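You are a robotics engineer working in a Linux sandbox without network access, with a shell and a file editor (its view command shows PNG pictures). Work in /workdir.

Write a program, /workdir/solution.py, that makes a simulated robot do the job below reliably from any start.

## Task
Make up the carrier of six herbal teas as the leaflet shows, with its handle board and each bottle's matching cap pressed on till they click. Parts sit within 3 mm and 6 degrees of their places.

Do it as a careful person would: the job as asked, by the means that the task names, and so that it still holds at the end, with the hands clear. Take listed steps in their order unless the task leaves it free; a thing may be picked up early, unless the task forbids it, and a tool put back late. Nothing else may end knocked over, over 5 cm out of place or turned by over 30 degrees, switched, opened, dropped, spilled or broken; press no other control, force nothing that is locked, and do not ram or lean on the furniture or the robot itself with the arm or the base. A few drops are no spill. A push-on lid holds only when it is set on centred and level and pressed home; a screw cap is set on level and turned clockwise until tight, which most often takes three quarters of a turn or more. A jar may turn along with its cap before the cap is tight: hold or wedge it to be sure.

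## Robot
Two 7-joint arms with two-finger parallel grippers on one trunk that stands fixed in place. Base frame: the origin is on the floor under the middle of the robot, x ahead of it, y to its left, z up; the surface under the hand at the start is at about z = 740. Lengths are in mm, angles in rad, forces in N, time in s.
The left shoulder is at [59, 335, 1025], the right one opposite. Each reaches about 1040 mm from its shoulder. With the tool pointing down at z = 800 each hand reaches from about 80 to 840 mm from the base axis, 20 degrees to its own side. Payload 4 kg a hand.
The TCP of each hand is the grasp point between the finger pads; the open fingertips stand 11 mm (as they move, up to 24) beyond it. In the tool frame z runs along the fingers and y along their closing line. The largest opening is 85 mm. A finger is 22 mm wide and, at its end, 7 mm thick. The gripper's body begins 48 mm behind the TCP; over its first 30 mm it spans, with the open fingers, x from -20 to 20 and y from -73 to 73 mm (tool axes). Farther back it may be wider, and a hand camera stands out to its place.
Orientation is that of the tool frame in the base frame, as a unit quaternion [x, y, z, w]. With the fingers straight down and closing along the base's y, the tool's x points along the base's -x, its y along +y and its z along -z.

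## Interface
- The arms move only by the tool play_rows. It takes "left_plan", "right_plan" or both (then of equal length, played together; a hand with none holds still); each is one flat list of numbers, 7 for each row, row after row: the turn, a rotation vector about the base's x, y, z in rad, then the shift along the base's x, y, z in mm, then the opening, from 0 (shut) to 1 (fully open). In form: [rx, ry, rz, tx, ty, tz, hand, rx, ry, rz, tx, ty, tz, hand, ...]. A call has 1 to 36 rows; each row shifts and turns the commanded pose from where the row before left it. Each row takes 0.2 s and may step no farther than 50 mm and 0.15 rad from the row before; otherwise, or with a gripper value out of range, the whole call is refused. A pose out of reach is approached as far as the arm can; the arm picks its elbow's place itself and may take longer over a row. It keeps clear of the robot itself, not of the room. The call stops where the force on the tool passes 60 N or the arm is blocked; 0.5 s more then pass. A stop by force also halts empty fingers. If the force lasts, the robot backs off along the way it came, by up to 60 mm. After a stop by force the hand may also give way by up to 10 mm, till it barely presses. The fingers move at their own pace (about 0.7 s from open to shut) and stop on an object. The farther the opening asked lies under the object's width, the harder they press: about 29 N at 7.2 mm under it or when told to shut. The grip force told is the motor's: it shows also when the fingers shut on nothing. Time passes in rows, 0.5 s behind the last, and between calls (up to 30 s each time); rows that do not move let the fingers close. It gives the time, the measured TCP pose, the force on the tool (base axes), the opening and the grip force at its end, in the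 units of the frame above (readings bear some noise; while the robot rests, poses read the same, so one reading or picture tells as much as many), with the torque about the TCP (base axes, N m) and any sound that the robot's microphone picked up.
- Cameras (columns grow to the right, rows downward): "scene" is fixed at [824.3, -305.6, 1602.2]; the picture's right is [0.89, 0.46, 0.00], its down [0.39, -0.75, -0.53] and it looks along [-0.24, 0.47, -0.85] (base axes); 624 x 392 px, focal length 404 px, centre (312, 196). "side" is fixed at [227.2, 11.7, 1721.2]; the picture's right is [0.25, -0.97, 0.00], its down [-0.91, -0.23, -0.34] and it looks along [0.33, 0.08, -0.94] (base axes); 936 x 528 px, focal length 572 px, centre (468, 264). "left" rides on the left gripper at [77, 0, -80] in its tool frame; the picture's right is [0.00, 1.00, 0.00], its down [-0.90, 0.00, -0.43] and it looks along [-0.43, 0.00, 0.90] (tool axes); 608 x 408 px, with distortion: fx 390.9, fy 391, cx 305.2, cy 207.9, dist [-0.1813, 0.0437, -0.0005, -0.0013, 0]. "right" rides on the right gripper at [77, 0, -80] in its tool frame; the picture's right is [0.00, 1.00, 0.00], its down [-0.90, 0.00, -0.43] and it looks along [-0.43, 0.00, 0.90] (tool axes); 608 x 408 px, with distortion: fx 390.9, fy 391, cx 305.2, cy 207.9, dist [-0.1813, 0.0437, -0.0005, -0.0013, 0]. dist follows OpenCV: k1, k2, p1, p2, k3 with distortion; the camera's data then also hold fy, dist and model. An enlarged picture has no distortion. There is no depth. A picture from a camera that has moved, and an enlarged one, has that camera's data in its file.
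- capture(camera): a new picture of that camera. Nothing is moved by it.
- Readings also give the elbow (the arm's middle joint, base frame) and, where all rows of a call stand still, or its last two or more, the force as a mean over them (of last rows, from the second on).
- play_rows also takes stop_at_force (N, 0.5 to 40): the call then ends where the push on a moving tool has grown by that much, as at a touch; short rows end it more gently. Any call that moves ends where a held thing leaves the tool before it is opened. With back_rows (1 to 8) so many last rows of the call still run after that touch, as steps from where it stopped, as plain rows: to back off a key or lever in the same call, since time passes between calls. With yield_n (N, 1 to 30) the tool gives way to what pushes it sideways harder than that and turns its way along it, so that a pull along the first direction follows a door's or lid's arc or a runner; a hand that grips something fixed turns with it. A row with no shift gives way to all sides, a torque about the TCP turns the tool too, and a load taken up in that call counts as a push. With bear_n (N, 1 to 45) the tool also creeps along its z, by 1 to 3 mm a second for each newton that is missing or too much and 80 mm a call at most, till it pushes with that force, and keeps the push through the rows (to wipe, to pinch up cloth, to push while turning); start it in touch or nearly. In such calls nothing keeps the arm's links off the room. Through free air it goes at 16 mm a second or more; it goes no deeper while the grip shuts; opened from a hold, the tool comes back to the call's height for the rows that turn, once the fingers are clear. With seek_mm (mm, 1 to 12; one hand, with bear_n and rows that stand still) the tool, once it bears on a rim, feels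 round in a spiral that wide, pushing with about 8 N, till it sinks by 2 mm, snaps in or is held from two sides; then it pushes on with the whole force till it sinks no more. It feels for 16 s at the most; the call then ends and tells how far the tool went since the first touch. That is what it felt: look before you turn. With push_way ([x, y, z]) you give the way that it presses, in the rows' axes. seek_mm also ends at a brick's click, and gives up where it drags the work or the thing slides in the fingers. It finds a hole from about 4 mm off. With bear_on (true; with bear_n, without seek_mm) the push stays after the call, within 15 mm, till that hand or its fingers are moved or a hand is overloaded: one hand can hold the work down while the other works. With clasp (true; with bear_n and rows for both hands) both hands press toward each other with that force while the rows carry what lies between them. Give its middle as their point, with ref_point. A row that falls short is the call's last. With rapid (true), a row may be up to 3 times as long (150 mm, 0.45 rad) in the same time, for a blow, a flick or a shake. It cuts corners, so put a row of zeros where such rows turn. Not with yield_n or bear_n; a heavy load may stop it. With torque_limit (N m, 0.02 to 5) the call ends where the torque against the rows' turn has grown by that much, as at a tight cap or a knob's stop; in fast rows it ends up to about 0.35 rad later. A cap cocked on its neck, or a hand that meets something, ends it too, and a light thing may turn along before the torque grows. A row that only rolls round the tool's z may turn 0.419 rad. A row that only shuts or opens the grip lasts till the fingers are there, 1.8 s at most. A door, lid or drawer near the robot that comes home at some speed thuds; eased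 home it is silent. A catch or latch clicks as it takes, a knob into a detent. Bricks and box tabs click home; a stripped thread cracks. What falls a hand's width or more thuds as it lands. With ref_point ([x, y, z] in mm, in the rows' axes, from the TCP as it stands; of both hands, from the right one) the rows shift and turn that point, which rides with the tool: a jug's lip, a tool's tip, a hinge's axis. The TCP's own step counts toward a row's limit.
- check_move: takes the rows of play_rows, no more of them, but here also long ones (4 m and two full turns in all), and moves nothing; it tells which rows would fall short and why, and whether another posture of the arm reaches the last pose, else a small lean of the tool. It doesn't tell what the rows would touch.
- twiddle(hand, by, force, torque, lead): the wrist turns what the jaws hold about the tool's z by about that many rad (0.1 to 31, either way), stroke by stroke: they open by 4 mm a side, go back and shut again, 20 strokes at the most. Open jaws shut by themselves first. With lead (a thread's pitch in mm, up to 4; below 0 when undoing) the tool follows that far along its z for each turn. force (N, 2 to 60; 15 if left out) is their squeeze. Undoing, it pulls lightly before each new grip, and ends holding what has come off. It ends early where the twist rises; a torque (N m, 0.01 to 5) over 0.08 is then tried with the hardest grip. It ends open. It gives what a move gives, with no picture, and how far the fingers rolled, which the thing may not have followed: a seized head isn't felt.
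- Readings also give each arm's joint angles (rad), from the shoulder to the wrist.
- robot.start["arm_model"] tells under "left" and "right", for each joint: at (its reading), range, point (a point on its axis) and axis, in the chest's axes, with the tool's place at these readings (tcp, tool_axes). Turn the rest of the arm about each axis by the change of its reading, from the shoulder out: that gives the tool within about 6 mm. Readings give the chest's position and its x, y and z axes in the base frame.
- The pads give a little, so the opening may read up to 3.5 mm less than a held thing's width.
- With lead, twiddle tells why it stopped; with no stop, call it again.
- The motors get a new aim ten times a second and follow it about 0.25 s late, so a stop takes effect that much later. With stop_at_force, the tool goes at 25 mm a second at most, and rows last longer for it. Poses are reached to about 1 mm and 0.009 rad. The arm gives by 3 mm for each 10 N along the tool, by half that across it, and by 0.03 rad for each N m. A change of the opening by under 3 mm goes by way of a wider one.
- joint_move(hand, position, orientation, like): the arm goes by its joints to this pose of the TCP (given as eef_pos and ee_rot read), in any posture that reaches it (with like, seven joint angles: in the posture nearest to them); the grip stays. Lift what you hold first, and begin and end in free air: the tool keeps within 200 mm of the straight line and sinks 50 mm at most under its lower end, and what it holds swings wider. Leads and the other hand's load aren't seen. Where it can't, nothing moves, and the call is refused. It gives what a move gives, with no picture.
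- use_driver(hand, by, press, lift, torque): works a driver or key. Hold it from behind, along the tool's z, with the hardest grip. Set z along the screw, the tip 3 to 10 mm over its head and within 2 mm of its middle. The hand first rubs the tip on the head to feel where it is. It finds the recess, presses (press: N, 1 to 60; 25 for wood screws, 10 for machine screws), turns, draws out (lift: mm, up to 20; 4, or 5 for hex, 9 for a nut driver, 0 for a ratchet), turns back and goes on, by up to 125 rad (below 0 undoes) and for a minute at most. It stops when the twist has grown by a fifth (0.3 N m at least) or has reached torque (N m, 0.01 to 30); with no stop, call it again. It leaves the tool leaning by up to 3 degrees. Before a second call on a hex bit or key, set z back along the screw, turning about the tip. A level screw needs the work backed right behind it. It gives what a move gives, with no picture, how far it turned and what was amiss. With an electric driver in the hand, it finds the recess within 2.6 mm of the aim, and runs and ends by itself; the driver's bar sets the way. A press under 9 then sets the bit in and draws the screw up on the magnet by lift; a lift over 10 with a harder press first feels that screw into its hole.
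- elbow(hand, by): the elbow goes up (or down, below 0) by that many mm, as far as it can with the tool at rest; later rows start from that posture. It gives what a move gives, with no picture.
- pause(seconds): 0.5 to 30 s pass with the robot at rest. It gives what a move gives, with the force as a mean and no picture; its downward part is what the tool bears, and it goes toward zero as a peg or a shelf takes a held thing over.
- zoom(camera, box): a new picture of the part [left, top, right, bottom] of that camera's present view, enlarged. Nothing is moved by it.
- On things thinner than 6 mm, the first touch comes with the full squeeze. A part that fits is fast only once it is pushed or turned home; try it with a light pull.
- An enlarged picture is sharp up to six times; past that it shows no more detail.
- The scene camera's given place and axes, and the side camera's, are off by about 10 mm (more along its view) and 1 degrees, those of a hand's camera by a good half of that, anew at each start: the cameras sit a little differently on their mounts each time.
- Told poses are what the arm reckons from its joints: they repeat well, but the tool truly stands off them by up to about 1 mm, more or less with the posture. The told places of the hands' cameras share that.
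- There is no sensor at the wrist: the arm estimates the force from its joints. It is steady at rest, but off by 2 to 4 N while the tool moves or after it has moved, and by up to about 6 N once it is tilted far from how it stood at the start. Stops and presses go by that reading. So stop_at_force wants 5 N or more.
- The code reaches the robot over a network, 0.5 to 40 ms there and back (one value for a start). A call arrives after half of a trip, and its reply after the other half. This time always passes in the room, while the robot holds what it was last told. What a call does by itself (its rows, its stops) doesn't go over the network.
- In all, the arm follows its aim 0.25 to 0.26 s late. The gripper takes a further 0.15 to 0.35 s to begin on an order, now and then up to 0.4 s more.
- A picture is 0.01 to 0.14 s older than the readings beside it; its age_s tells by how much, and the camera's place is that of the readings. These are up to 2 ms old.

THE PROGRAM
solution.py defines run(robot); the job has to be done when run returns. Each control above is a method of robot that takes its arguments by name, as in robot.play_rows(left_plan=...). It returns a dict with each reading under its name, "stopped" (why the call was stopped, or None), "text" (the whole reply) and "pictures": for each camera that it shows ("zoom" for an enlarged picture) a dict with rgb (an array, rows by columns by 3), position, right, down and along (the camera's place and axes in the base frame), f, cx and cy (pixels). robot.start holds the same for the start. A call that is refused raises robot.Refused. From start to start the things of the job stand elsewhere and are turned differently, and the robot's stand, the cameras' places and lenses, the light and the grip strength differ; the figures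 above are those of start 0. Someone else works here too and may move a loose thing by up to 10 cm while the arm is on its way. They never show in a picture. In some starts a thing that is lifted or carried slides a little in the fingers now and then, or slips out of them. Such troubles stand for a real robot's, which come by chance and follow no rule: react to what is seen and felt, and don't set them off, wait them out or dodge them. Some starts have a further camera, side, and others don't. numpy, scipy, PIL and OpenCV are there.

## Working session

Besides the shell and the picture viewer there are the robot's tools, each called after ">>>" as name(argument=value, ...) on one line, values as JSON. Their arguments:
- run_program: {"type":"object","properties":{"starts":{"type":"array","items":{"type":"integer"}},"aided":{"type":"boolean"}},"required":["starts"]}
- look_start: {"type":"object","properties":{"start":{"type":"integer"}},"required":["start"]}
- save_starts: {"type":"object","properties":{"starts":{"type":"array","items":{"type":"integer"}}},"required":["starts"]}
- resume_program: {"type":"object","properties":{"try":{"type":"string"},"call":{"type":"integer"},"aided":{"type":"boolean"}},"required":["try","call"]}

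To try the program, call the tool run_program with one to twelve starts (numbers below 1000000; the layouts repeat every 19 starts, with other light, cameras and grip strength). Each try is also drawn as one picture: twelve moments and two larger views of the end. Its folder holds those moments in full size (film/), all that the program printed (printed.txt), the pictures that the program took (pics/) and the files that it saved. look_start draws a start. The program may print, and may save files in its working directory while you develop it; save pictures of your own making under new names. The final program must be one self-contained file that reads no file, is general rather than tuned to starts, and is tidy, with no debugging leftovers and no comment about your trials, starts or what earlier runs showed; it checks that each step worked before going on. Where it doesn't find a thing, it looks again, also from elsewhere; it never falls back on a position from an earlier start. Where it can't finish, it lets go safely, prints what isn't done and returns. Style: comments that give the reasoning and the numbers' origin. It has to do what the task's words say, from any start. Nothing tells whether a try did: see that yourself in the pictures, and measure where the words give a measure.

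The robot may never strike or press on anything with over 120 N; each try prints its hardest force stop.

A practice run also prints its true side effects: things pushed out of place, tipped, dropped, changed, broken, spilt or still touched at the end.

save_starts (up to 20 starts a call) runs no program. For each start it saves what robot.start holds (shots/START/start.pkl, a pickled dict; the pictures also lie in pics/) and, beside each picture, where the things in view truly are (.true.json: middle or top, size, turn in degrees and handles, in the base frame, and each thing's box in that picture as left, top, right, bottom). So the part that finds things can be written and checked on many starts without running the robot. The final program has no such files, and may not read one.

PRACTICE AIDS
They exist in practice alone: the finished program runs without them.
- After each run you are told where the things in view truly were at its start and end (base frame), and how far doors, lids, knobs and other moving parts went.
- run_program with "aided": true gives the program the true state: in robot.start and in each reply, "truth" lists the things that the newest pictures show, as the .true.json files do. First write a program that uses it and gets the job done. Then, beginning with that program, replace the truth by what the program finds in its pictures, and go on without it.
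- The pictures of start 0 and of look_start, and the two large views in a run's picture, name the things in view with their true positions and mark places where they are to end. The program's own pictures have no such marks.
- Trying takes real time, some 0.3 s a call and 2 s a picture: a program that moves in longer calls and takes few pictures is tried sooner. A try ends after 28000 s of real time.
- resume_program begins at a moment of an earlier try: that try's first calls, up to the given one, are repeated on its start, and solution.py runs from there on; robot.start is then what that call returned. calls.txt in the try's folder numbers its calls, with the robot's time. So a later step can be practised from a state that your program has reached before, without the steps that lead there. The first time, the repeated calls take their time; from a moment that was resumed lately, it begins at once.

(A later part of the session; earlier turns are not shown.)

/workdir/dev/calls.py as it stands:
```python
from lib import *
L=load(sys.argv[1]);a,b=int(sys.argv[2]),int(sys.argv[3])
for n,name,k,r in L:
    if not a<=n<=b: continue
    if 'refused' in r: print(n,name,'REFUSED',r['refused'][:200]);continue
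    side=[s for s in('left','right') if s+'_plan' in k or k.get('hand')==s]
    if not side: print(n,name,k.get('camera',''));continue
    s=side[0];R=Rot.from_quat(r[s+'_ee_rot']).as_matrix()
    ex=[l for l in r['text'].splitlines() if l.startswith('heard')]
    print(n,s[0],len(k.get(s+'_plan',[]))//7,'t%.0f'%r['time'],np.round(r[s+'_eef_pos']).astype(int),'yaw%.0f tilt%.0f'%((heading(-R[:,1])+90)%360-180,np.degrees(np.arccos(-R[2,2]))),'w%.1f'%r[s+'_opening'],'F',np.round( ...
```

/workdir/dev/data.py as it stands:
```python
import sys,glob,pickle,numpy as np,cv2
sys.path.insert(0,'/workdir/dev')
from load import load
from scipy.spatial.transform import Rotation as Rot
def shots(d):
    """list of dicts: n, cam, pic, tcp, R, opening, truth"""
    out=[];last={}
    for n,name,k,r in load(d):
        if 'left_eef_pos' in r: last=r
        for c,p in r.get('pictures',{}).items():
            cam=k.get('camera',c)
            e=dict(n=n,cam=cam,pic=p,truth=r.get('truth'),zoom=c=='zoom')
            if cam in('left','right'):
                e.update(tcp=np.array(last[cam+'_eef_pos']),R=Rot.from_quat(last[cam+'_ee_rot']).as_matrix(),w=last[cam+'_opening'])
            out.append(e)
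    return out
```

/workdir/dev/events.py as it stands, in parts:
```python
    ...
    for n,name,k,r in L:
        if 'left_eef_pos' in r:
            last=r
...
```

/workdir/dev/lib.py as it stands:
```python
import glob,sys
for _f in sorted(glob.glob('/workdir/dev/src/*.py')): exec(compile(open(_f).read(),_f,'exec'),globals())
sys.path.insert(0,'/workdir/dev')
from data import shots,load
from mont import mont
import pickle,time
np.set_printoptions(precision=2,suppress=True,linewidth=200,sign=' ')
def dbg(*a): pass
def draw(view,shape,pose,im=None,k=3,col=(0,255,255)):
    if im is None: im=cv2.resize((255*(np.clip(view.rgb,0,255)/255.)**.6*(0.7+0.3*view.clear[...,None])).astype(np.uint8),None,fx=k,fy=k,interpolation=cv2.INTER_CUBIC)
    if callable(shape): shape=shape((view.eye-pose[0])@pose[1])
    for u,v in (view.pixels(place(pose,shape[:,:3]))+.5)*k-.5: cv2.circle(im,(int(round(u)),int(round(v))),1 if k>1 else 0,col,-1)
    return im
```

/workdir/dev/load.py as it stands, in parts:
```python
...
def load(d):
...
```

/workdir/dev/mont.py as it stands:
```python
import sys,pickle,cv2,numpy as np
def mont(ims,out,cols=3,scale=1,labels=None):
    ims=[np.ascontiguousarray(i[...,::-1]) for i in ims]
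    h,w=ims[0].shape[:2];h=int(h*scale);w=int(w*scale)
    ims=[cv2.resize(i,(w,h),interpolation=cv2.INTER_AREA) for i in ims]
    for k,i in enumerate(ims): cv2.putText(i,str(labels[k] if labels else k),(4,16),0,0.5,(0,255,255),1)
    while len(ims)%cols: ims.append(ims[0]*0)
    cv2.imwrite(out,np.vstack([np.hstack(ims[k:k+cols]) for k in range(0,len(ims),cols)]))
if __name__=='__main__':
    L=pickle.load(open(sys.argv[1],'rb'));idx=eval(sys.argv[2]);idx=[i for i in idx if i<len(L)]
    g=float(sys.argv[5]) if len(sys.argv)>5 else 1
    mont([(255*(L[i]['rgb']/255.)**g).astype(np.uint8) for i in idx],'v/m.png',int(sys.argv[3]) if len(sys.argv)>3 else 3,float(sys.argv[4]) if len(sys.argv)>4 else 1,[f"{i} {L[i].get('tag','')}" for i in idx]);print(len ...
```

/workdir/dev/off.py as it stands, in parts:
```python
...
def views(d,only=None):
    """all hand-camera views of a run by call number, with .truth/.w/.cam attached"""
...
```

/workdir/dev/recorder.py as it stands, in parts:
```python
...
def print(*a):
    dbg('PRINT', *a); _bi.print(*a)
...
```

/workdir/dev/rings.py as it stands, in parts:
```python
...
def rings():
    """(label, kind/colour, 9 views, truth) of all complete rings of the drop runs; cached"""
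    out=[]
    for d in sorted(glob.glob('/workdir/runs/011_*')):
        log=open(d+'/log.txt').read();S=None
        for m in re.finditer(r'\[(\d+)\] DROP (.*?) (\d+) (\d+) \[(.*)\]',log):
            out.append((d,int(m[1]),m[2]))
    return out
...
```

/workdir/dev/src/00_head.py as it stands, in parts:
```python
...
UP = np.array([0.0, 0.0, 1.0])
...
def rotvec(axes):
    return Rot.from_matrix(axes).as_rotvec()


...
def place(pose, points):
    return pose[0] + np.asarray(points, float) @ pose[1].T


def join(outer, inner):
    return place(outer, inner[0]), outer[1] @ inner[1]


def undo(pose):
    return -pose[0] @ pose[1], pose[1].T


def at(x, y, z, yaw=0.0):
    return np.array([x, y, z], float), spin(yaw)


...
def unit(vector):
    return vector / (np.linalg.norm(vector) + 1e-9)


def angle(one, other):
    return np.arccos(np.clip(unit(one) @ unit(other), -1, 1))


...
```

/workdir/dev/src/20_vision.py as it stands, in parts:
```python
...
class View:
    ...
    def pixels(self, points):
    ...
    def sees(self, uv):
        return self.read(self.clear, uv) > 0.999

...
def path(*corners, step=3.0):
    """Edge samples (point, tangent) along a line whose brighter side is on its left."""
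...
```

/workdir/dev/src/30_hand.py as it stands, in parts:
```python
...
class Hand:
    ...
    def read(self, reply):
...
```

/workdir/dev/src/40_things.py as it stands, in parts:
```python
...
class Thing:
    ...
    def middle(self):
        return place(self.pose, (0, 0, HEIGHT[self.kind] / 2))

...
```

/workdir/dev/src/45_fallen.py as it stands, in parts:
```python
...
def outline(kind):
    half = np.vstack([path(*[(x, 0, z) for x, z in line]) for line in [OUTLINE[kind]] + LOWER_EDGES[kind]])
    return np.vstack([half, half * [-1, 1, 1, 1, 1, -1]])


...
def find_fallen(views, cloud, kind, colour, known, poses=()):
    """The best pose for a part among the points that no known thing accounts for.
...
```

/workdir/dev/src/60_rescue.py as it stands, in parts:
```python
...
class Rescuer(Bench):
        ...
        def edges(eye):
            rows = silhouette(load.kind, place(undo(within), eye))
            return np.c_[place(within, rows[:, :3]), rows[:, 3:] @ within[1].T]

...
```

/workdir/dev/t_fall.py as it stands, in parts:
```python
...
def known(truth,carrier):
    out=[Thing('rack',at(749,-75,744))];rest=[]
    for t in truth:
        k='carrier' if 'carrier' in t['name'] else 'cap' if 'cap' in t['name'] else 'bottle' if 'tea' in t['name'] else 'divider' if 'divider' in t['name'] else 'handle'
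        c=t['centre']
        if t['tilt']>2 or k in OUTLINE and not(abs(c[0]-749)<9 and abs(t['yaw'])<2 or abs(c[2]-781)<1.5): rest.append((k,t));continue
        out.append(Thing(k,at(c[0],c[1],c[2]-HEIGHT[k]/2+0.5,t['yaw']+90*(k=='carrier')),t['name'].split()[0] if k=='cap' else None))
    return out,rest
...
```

```bash
cd /workdir && cat > dev/ft.py <<'EOF'
from lib import *
import re
for d in sys.argv[1:]:
    L={n:(name,k,r) for n,name,k,r in load(d)};print('==',d);last=''
    for l in open(d+'/log.txt'):
        w=l.split()
        if len(w)>2 and w[1]=='take': last=w[2]
        if len(w)>2 and w[1]=='lowered' and float(w[2])>8:
            n=int(w[0][1:-1]);name,k,r=L[n];s='left' if 'left_plan' in k else 'right'
            m=n-1
            while s+'_force' not in L[m][2] or L[m][0]=='capture': m-=1
            p=L[m][2]
            R0,R1=(Rot.from_quat(x[s+'_ee_rot']) for x in(p,r))
            print(n,last,w[2],'dF',np.round(np.subtract(r[s+'_force'],p[s+'_force']),1),'dT',np.round(np.subtract(r[s+'_ft_torque'],p[s+'_ft_torque']),2),'T0',np.round(p[s+'_ft_torque'],2),'drot',np.round((R1*R0.inv()).as_rotvec()*1000),'dxy',np.round(np.subtract(r[s+'_eef_pos'],p[s+'_eef_pos'])[:2],1))
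EOF
cd dev && python ft.py ../runs/012_start0 ../runs/012_start2 ../runs/010_start{6,27,9}; python events.py ../runs/010_start{6,27}
```

```text
== ../runs/012_start0
78 divider 52.9 dF [ 0.5  0.9 -1. ] dT [-0.16  0.06  0.08] T0 [-0.26  0.08 -0.12] drot [-4.  2.  0.] dxy [-0.7 -0.3]
84 divider 53.4 dF [-0.3 -0.3 -1.2] dT [ 0.01 -0.08  0.02] T0 [-0.3   0.13  0.03] drot [-4.  2. -1.] dxy [ 0.5  0.3]
90 divider 54.7 dF [ 1.4 -0.4  1.5] dT [ 0.14  0.23  0.18] T0 [-0.49 -0.1  -0.07] drot [ 3. -3.  0.] dxy [ 0.1 -0.5]
== ../runs/012_start2
79 divider 52.7 dF [ 0.5  0.1 -0.9] dT [-0.23  0.    0.3 ] T0 [ 0.45  0.14 -0.16] drot [ 1. -2.  2.] dxy [ 0.3 -0.2]
85 divider 52.7 dF [-0.9 -1.  -0.2] dT [ 0.18 -0.1  -0.25] T0 [ 0.1   0.07  0.21] drot [-1.  0.  3.] dxy [ 0.5 -0.5]
91 divider 54.2 dF [-0.1 -1.4  1.1] dT [ 0.15 -0.02 -0.03] T0 [ 0.21 -0.17 -0.08] drot [-4.  0.  3.] dxy [-0.1 -0.7]
== ../runs/010_start6
78 divider 51.3 dF [-0.1  0.   1.5] dT [-0.02  0.01 -0.06] T0 [ 0.14  0.28 -0.05] drot [ 4. -5. -0.] dxy [ 0.4 -0.3]
84 divider 51.0 dF [ 0.8 -0.1  0.3] dT [ 0.15 -0.05  0.17] T0 [-0.11  0.45 -0.09] drot [ 8.  0.  2.] dxy [-0.4 -0.1]
90 divider 52.6 dF [-0.5 -1.3  1.9] dT [ 0.22  0.11  0.02] T0 [-0.16  0.34  0.  ] drot [ 5.  1.  2.] dxy [ 0.8  0.1]
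96 divider 52.3 dF [-0.7 -0.2  0.8] dT [-0.1  -0.09  0.  ] T0 [ 0.06  0.48 -0.01] drot [ 7. -3.  2.] dxy [-0.1 -0.4]
102 divider 52.6 dF [ 0.3  0.6  2.9] dT [ 0.06  0.06 -0.08] T0 [-0.07  0.41  0.04] drot [ 2.  1.  2.] dxy [ 0.8  0. ]
108 divider 52.6 dF [-0.5 -1.   2.7] dT [-0.01  0.04 -0.16] T0 [-0.08  0.36  0.05] drot [ 1.  1.  1.] dxy [ 0.1 -0.3]
135 divider 53.0 dF [ 1.7 -0.3  0.3] dT [ 0.08  0.19 -0.08] T0 [-0.09  0.32  0.11] drot [ 6. -4.  0.] dxy [ 0.3 -1.2]
141 divider 53.2 dF [ 0.3 -2.6  0.4] dT [ 0.3   0.07 -0.08] T0 [ 0.01  0.32  0.12] drot [ 6. -4.  2.] dxy [-0.4 -0.5]
147 divider 54.0 dF [-0.8 -0.8  2.2] dT [-0.02  0.08 -0.18] T0 [ 0.13  0.36  0.15] drot [ 7. -3.  2.] dxy [-0.1 -0.8]
153 divider 60.1 dF [ 0.8 -0.7  0.6] dT [ 0.38  0.18 -0.01] T0 [-0.11  0.31  0.02] drot [ 5.  1.  2.] dxy [ 0.4 -0.7]
159 divider 54.2 dF [ 1.1 -0.3  0.6] dT [-0.02 -0.28  0.11] T0 [ 0.03  0.43 -0.04] drot [ 4. -0. -0.] dxy [ 0.7 -0.4]
165 divider 59.8 dF [-0.1 -0.6  1.9] dT [-0.02 -0.08 -0.06] T0 [ 0.09  0.44  0.05] drot [ 3. -1.  1.] dxy [ 0.8  0. ]
== ../runs/010_start27
86 divider 53.3 dF [-0.3  0.8  1.8] dT [-0.13 -0.25  0.01] T0 [ 0.17  0.02  0.17] drot [ 1. -2.  2.] dxy [ 0.2 -0.3]
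92 divider 53.8 dF [-1.2  1.1  1. ] dT [-0.2  -0.08 -0.11] T0 [ 0.23  0.06  0.21] drot [-1.  0.  2.] dxy [ 0.1 -0.3]
98 divider 53.4 dF [ 0.1 -1.2 -1.5] dT [ 0.12 -0.09  0.04] T0 [ 0.09  0.07  0.16] drot [-2. -2.  1.] dxy [ 0.6 -0.7]
104 divider 52.9 dF [-1.4  2.   0.5] dT [-0.34 -0.31 -0.1 ] T0 [ 0.42  0.21  0.32] drot [-3.  0.  5.] dxy [ 0.1 -1. ]
110 divider 53.8 dF [-2.3 -1.   4.1] dT [ 0.05 -0.14 -0.05] T0 [-0.07  0.01  0.11] drot [-2. -2. -1.] dxy [ 0.6 -0.3]
116 divider 52.5 dF [-2.2  0.1  1.4] dT [ 0.05 -0.16 -0.13] T0 [ 0.13  0.16  0.25] drot [-1. -8.  2.] dxy [ 0.  -0.3]
== ../runs/010_start9
78 divider 54.1 dF [ 0.1 -1.   1. ] dT [-0.13 -0.06  0.  ] T0 [-0.12 -0.26 -0.1 ] drot [-3. -1.  4.] dxy [ 0.4 -1.5]
== ../runs/010_start6
   73 t113 in hand handle board shift (grip-time world) [-0.3 -0.  -3.8] tilt 0 w 5.2
   130 t194 in hand handle board shift (grip-time world) [  1.1  -0.5 -10.2] tilt 3 w 4.8
== ../runs/010_start27
   84 t128 in hand short divider shift (grip-time world) [-0.3  0.  -5.9] tilt 1 w 4.8
```

```bash
cd /workdir && for r in 6 27; do grep -E "load|lowered" runs/010_start$r/log.txt | sed -n '3,12p' | sed 's/  */ /g' | cut -c1-120; done
```

```text
[35] lowered -2.2 False stopped in row 32 (left hand): the force on the to
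[60] load divider 0.77 moved 0.3 [0. 0. 0.] [-0. 0. -0.] 
[63] load divider 0.82 moved 0.4 [0. 0. 0.] [-0. 0. -0.] 
[65] lowered -0.9 False stopped in row 30 (left hand): the force on the to
[73] load handle 0.97 moved 1.0 [0. 0. 0.] [-0. 0. -0.] 
[76] load handle 1.00 moved 3.3 [-4.63 0.06 -1.94] [0.02 1.75 0.12] SLIDE
[78] lowered 51.3 False stopped in row 16 (right hand): the force on the t
[82] load handle 1.00 moved 3.0 [-4.17 0.09 -1.84] [0.03 1.59 0.08] SLIDE
[84] lowered 51.0 False stopped in row 16 (right hand): the force on the t
[88] load handle 1.00 moved 2.7 [-2.85 0.08 -1.35] [0.01 1. 0.04] SLIDE
[36] lowered -1.5 False stopped in row 30 (left hand): the force on the to
[80] load divider 0.80 moved 0.2 [0. 0. 0.] [-0. 0. 0.] 
[84] load divider 0.83 moved 4.9 [-4.14 -0.03 -2.71] [0. 3.82 0.04] SLIDE
[86] lowered 53.3 False stopped in row 7 (left hand): the force on the too
[90] load divider 0.82 moved 4.8 [-4.13 0.07 -2.55] [-0.01 3.8 0.01] SLIDE
[92] lowered 53.8 False stopped in row 7 (left hand): the force on the too
[96] load divider 0.78 moved 4.9 [-4.29 0.02 -2.53] [-0. 3.99 0.04] SLIDE
[98] lowered 53.4 False stopped in row 8 (left hand): the force on the too
[102] load divider 0.84 moved 4.7 [-3.83 0.05 -2.5 ] [-0. 3.46 0.03] SLIDE
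[104] lowered 52.9 False stopped in row 8 (left hand): the force on the too
```

```bash
cd /workdir && python dev/calls.py runs/012_start2 47 50 q | cut -c1-140; python dev/calls.py runs/012_start2 70 79 q | cut -c1-140; echo; python dev/calls.py runs/010_start2 47 50 q | cut -c1-140;  python dev/calls.py runs/010_start2 69 80 q | cut -c1-140; grep -E "carrier \[" runs/010_start2/log.txt | sed -n 3,7p
```

```text
47 r 2 t71 [ 739 -115  916] yaw0 tilt40 w4.7 F [ 2  0 -2] elb [ 297 -184 1340] q [ 0.6  0.7  0.3  1.5  0.4  0.3 -0.8] 
48 capture right
49 r 9 t74 [ 619 -200  944] yaw0 tilt40 w5.3 F [ 0  0 -1] elb [ 203 -228 1407] q [ 0.7  0.4  0.4  2.   0.4  0.1 -0.8] 
50 r 0 t74 [ 619 -200  944] yaw0 tilt40 w5.3 F [ 0  0 -1] elb [ 203 -227 1407] q [ 0.7  0.4  0.4  2.   0.4  0.1 -0.8] 
70 capture left
71 l 13 t105 [  480   320  1031] yaw-0 tilt5 w22.0 F [ 0  0 -1] elb [  153   345  1435] q [-0.1  0.2 -0.1  1.7  0.   1.2 -0.1] 
72 r 25 t111 [ 651   -2 1004] yaw98 tilt40 w5.3 F [-1  0  1] elb [ 422 -383 1232] q [-0.1  1.1 -1.1  0.9  0.3  1.3  1.2] 
73 r 0 t114 [ 651   -2 1005] yaw98 tilt40 w5.3 F [ 0 -2  0] elb [ 375 -270 1297] q [ 0.2  0.9 -0.   0.9 -0.7  1.4  1.6] 
74 capture right
75 r 5 t116 [  650   107  1003] yaw98 tilt40 w5.3 F [ 2 -1 -1] elb [ 385 -207 1262] q [ 0.4  1.   0.   0.7 -0.7  1.4  1.4] 
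76 r 1 t117 [  650   108  1004] yaw98 tilt40 w5.3 F [ 1 -2 -1] elb [ 385 -207 1263] q [ 0.4  1.   0.   0.7 -0.7  1.4  1.4] 
77 capture right
78 r 2 t118 [ 650  108  998] yaw98 tilt40 w5.3 F [ 1 -2 -1] elb [ 386 -207 1261] q [ 0.4  1.   0.   0.7 -0.7  1.4  1.4] 
79 r 36 t122 [ 651  107  972] yaw98 tilt40 w5.3 F [ 1 -2 -2] elb [ 389 -207 1257] q [ 0.4  1.   0.   0.7 -0.7  1.3  1.5] stopped in row 20 (

47 r 2 t74 [ 739 -114  915] yaw-0 tilt40 w4.7 F [ 1 -2  0] elb [ 297 -183 1340] q [ 0.6  0.7  0.3  1.5  0.4  0.3 -0.8] 
48 capture right
49 r 20 t79 [ 600 -329 1000] yaw45 tilt40 w5.3 F [-1 -1  0] elb [ 183 -517 1381] q [-1.   0.6 -0.9  1.7 -0.2  0.6  1.1] 
50 r 0 t81 [ 600 -329 1000] yaw45 tilt40 w5.3 F [ 0  0 -2] elb [ 195 -446 1406] q [-0.7  0.4 -0.5  1.8 -0.6  0.7  1.5] 
69 capture left
70 l 10 t111 [  480   320  1029] yaw0 tilt5 w22.0 F [ 1  0 -1] elb [  154   345  1435] q [-0.1  0.2 -0.2  1.7  0.   1.2 -0.1] 
71 r 17 t115 [ 651   -2 1050] yaw97 tilt40 w5.3 F [-1 -1 -1] elb [ 388 -327 1289] q [ 0.   0.9 -0.6  0.8 -0.3  1.4  1.4] 
72 r 0 t116 [ 651   -2 1050] yaw97 tilt40 w5.3 F [-1 -2 -1] elb [ 387 -328 1290] q [ 0.   0.9 -0.6  0.8 -0.3  1.4  1.4] 
73 capture right
74 r 6 t118 [  651   103  1047] yaw98 tilt44 w5.3 F [ 0  0 -2] elb [ 407 -265 1254] q [ 0.2  1.  -0.5  0.6 -0.3  1.4  1.3] 
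75 r 0 t120 [  651   103  1048] yaw98 tilt44 w5.3 F [-1 -1 -1] elb [ 402 -258 1260] q [ 0.2  1.  -0.4  0.6 -0.4  1.4  1.3] 
76 r 4 t121 [ 651  103  992] yaw98 tilt44 w4.7 F [-1 -1  0] elb [ 409 -265 1251] q [ 0.2  1.  -0.4  0.7 -0.4  1.2  1.4] 
77 capture right
78 r 3 t122 [ 650  108  988] yaw98 tilt40 w4.7 F [ 0  0 -1] elb [ 406 -248 1251] q [ 0.2  1.  -0.4  0.7 -0.3  1.3  1.3] 
79 r 35 t128 [ 651  106  925] yaw98 tilt40 w4.7 F [-2 -3 -2] elb [ 418 -254 1233] q [ 0.2  1.1 -0.4  0.8 -0.3  1.1  1.4] stopped in row 29 (
80 r 1 t129 [ 651  106  925] yaw98 tilt40 w4.7 F [-2 -3 -3] elb [ 417 -254 1233] q [ 0.2  1.1 -0.4  0.8 -0.3  1.1  1.4] 
[60] carrier [649.96 115.42 739.83] 7.49 [ 0.5   0.28 -0.58] 0.85
[63] carrier [649.52 115.57 740.03] 7.52 [-0.44  0.15  0.2 ] 0.93
[73] carrier [649.17 115.18 739.6 ] 7.54 [-0.35 -0.39 -0.44] 0.96
[77] carrier [648.89 114.46 738.91] 7.52 [-0.28 -0.72 -0.68] 0.96
[83] carrier [646.23 108.03 738.82] 7.13 [-2.66 -6.43 -0.1 ] 0.10
```

```bash
cd /workdir/dev && cat > bias.py <<'EOF'
from lib import *
for d in sys.argv[1:]:
    L={n:(name,k,r) for n,name,k,r in load(d)};out=[];car=None;prev=None
    lines=[l.replace('[ ','[').split() for l in open(d+'/log.txt')]
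    for i,w in enumerate(lines):
        if len(w)>3 and w[1]=='placed' and w[2] in('handle','divider'):
            j=max(k for k in range(i) if len(lines[k])>1 and lines[k][1]=='lowered')
            n=int(lines[j][0][1:-1]);
            n0=n
            while len(L[n0-1][1].get('right_plan',L[n0-1][1].get('left_plan',[])))==252: n0-=1
            s='left' if w[2]=='divider' else 'right'
            p=L[n0-1][2];r=L[int(w[0][1:-1])-3][2]
            R=Rot.from_quat(p[s+'_ee_rot']).as_matrix();x=unit(R[:,0]*[1,1,0])
            dd=np.subtract(r[s+'_eef_pos'],p[s+'_eef_pos']);rot=rotvec(Rot.from_quat(r[s+'_ee_rot']).as_matrix()@R.T)@R[:,1]
            out.append('%s dx %.1f rot %.0f seen %s'%(w[2][:3],dd@x,rot*1000,' '.join(w[3:6])))
    print(d[-8:],' | '.join(out))
EOF
python bias.py ../runs/010_start{1,11,2,23,3,7,8,9} ../runs/012_start*
```

```text
0_start1 div dx 0.5 rot 0 seen [-0.3 0.73 0.76] | div dx -0.3 rot -0 seen [-0.99 -0.6 0.51] | han dx -1.5 rot 9 seen [0.36 -0.8 0.06]
_start11 div dx 0.5 rot -2 seen [-0.61 0.14 1.63] | div dx -0.2 rot -2 seen [-1.98 0.19 1.67] | han dx 0.5 rot -3 seen [1.64 -4.41 -0.4
0_start2 div dx 0.0 rot 0 seen [0.34 0.29 0.58] | div dx -0.0 rot -2 seen [-0.7 -0. 1.28]
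_start23 div dx -0.2 rot 0 seen [-0.6 0.23 1.45] | div dx 0.5 rot -0 seen [-0.09 -0.01 1.25] | han dx -0.9 rot 3 seen [0.42 -4.51 -0.6
0_start3 div dx 0.4 rot 4 seen [0.09 -0.08 -0.62] | div dx -0.3 rot 0 seen [-0.48 -0.07 1.36] | han dx 0.4 rot 2 seen [-0.53 -5.58 0.1
0_start7 div dx 0.8 rot -2 seen [-0.12 -0.45 1.17] | div dx -0.6 rot -0 seen [-1.52 0.18 2.7 | han dx -0.5 rot 5 seen [0.07 -0.18 0.41]
0_start8 div dx -0.2 rot 2 seen [0.96 0.43 0.37] | div dx -0.2 rot 0 seen [-0.52 0.09 0.16] | han dx 0.1 rot 2 seen [0.19 -3.94 0.34]
0_start9 div dx 0.4 rot 4 seen [0.79 -0.27 0.79] | div dx 0.2 rot 0 seen [0.76 0.4 -0.85] | han dx -0.8 rot -1 seen [-0.16 -1.01 -0.42]
2_start0 div dx 0.5 rot 2 seen [1.02 0.42 0.3 | div dx 1.4 rot 2 seen [-0.5 -0.52 0.83] | han dx -0.3 rot 6 seen [-0.76 -5.3 -0.15]
2_start2 div dx 0.4 rot -3 seen [-0.02 0.29 0.95] | div dx -0.1 rot 2 seen [-0.19 0.15 0.65] | han dx -0.6 rot -1 seen [0.1 -1.11 -0.03]
```

```bash
cd /workdir/dev && cat lib.py off.py | head -90
```

```text
import glob,sys
for _f in sorted(glob.glob('/workdir/dev/src/*.py')): exec(compile(open(_f).read(),_f,'exec'),globals())
sys.path.insert(0,'/workdir/dev')
from data import shots,load
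from mont import mont
import pickle,time
np.set_printoptions(precision=2,suppress=True,linewidth=200,sign=' ')
def dbg(*a): pass
def draw(view,shape,pose,im=None,k=3,col=(0,255,255)):
    if im is None: im=cv2.resize((255*(np.clip(view.rgb,0,255)/255.)**.6*(0.7+0.3*view.clear[...,None])).astype(np.uint8),None,fx=k,fy=k,interpolation=cv2.INTER_CUBIC)
    if callable(shape): shape=shape((view.eye-pose[0])@pose[1])
    for u,v in (view.pixels(place(pose,shape[:,:3]))+.5)*k-.5: cv2.circle(im,(int(round(u)),int(round(v))),1 if k>1 else 0,col,-1)
    return im
from lib import *
class Fake:
    def __init__(s,start): s.start=start
def views(d,only=None):
    """all hand-camera views of a run by call number, with .truth/.w/.cam attached"""
    S=shots(d);start=load(d)[0][3];out={}
    for cam in('left','right'):
        V=[s for s in S if s['cam']==cam and not s['zoom']];h=Hand(Fake(start),cam)
        h.calibrate([s['pic'] for s in V[:3]])
        for s in V:
            if only and s['n'] not in only: continue
            h.opening=s['w'];v=h.view(s['pic']);v.truth,v.w,v.cam=s['truth'],s['w'],cam;out[s['n'] or cam]=v
    return out,S[0]['truth']
```

```bash
cd /workdir/dev && cat > t_h.py <<'EOF'
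from off import *
V,_=views('../runs/012_start2',[42,44,102])
ims=[]
for n,pose in((42,at(749,-115,744.3)),(44,at(749,-115,744.3)),(102,at(649.14,114.84,747.5,97.5))):
    v=V[n];t=Thing('handle',pose)
    im=draw(v,t.edges,pose,k=4)
    uv=v.pixels(place(pose,t.edges(place(undo(pose),v.eye))[:,:3]))*4
    c=int(uv[:,0].mean());raw=draw(v,t.edges(place(undo(pose),v.eye))[:1],pose,k=4)
    ims+= [im[:,c-90:c+90],raw[:,c-90:c+90]];print(place(undo(pose),v.eye))
cv2.imwrite('../v/m.png',np.hstack(ims)[:1400,:,::-1])
EOF
python t_h.py
```

```text
[ -4.12   0.75 350.98]
[ -6.73  -0.57 319.68]
[ -5.08  -0.82 361.98]
```

View /workdir/v/m.png

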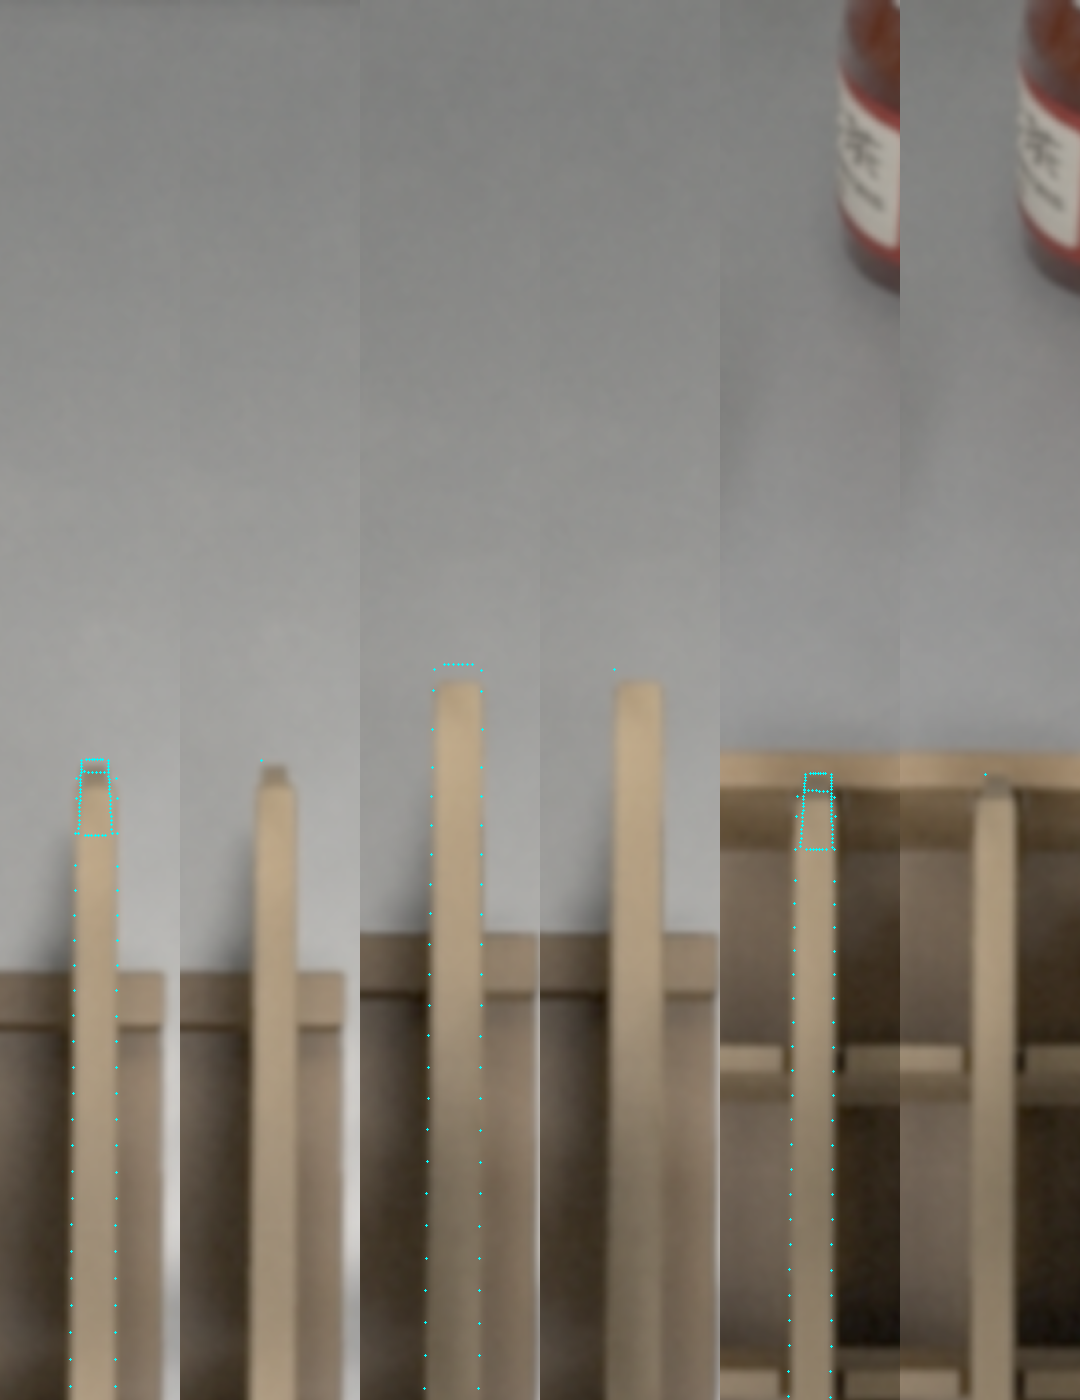

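```bash
cd /workdir/dev && cat rings.py t_fall.py; ls /tmp/ring_*.pkl | head -40
```

```text
import re,os
from off import *
def rings():
    """(label, kind/colour, 9 views, truth) of all complete rings of the drop runs; cached"""
    out=[]
    for d in sorted(glob.glob('/workdir/runs/011_*')):
        log=open(d+'/log.txt').read();S=None
        for m in re.finditer(r'\[(\d+)\] DROP (.*?) (\d+) (\d+) \[(.*)\]',log):
            out.append((d,int(m[1]),m[2]))
    return out
def ring_views(d,n):
    ns=[s['n'] for s in shots(d) if s['n']>n][:9]
    if len(ns)<5: return None
    V,T=views(d,ns);return [V[k] for k in ns]
from rings import *
def known(truth,carrier):
    out=[Thing('rack',at(749,-75,744))];rest=[]
    for t in truth:
        k='carrier' if 'carrier' in t['name'] else 'cap' if 'cap' in t['name'] else 'bottle' if 'tea' in t['name'] else 'divider' if 'divider' in t['name'] else 'handle'
        c=t['centre']
        if t['tilt']>2 or k in OUTLINE and not(abs(c[0]-749)<9 and abs(t['yaw'])<2 or abs(c[2]-781)<1.5): rest.append((k,t));continue
        out.append(Thing(k,at(c[0],c[1],c[2]-HEIGHT[k]/2+0.5,t['yaw']+90*(k=='carrier')),t['name'].split()[0] if k=='cap' else None))
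    return out,rest
ims=[];lab=[]
for d,n,name in rings():
    if len(sys.argv)>1 and not any(a in d[-2:]+':%d'%n for a in sys.argv[1:]): continue
    f='/tmp/ring_%s_%d.pkl'%(d[-2:],n)
    if not os.path.exists(f):
        V=ring_views(d,n)
        pickle.dump((V,stereo(V[:5])) if V else (None,None),open(f,'wb'))
    V,P=pickle.load(open(f,'rb'))
    if not V: continue
    T={(t['name'],tuple(np.round(np.array(t['centre'])/12))):t for v in V for t in v.truth}
    K,rest=known(T.values(),None);kind=name.split()[-1]
    tr=[t for k,t in rest if k==kind]
    t0=time.time()
    a,th=find_fallen([V[0],*V[5:]] if len(V)>5 else V,P,kind,name.split()[0] if ' ' in name else None,K)
    print(d[-2:],n,name,'%.1fs'%(time.time()-t0),'truth',[(t['centre'],t['tilt']) for t in tr[-1:]],'-> %.2f'%a,*((place(th.pose,(0,0,HEIGHT[kind]/2)).round(1),'tilt %.0f'%np.degrees(np.arccos(th.pose[1][2,2])),'%.2f'%th.tint(V)[th.colour or 'wood']) if a else ()))
    if a: ims.append(draw(V[0],lambda e:silhouette(kind,e),th.pose,k=1));lab.append(d[-2:]+':%d'%n)
mont(ims,'v/m.png',4,0.7,lab)
/tmp/ring_38_30.pkl
/tmp/ring_38_61.pkl
/tmp/ring_39_29.pkl
/tmp/ring_39_60.pkl
/tmp/ring_40_32.pkl
/tmp/ring_41_29.pkl
/tmp/ring_41_62.pkl
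/tmp/ring_42_115.pkl
/tmp/ring_42_62.pkl
/tmp/ring_42_85.pkl
/tmp/ring_43_32.pkl
/tmp/ring_44_31.pkl
/tmp/ring_45_31.pkl
/tmp/ring_45_62.pkl
/tmp/ring_46_29.pkl
/tmp/ring_46_60.pkl
/tmp/ring_47_29.pkl
/tmp/ring_47_59.pkl
/tmp/ring_48_30.pkl
/tmp/ring_48_60.pkl
/tmp/ring_49_29.pkl
/tmp/ring_49_61.pkl
```

```bash
cd /workdir/dev && cat > t_h2.py <<'EOF'
exec(open('t_fall.py').read().split('ims=[]')[0])
ims=[]
for d,n,name in rings():
    if name!='handle': continue
    V,P=pickle.load(open('/tmp/ring_%s_%d.pkl'%(d[-2:],n),'rb')) if os.path.exists('/tmp/ring_%s_%d.pkl'%(d[-2:],n)) else (None,None)
    if not V: continue
    T={(t['name'],tuple(np.round(np.array(t['centre'])/12))):t for v in V for t in v.truth}
    K,rest=known(T.values(),None)
    a,th=find_fallen([V[0],*V[5:]],P,'handle',None,K)
    print(d[-2:],n,a,th.middle() if a else '',np.degrees(angle(th.pose[1][:,2],UP)) if a else '')
    if a>0.6:
        x,z=np.meshgrid(np.arange(-95,95,0.2),np.arange(178,-8,-0.2))
        s=np.sign(place(undo(th.pose),V[0].eye)[1])
        acc=0;w=0
        for v in V:
            uv=v.pixels(place(th.pose,np.stack([x,0*x+2.5*s,z],-1)))
            m=v.sees(uv)[...,None];acc=acc+m*v.read(v.rgb,uv);w=w+m
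        im=(255*(np.clip(acc/np.maximum(w,1),0,255)/255)**.6).astype(np.uint8).copy()
        for p in outline('handle'): cv2.circle(im,(int(round((p[0]+95)*5)),int(round((178-p[2])*5))),1,(0,255,255),-1)
        ims.append(im)
cv2.imwrite('../v/m.png',np.hstack(ims[:2])[...,::-1])
EOF
python t_h2.py
```

```text
42 85 0.7033639143730887 [ 651.24 -235.42  780.31] 62.88289071660197
45 31 0.2472375690607735 [ 743.43   13.22  807.82] 94.1661512877857
48 30 0.6476014760147601 [ 733.1  -120.01  835.  ] 8.926789892681851
```

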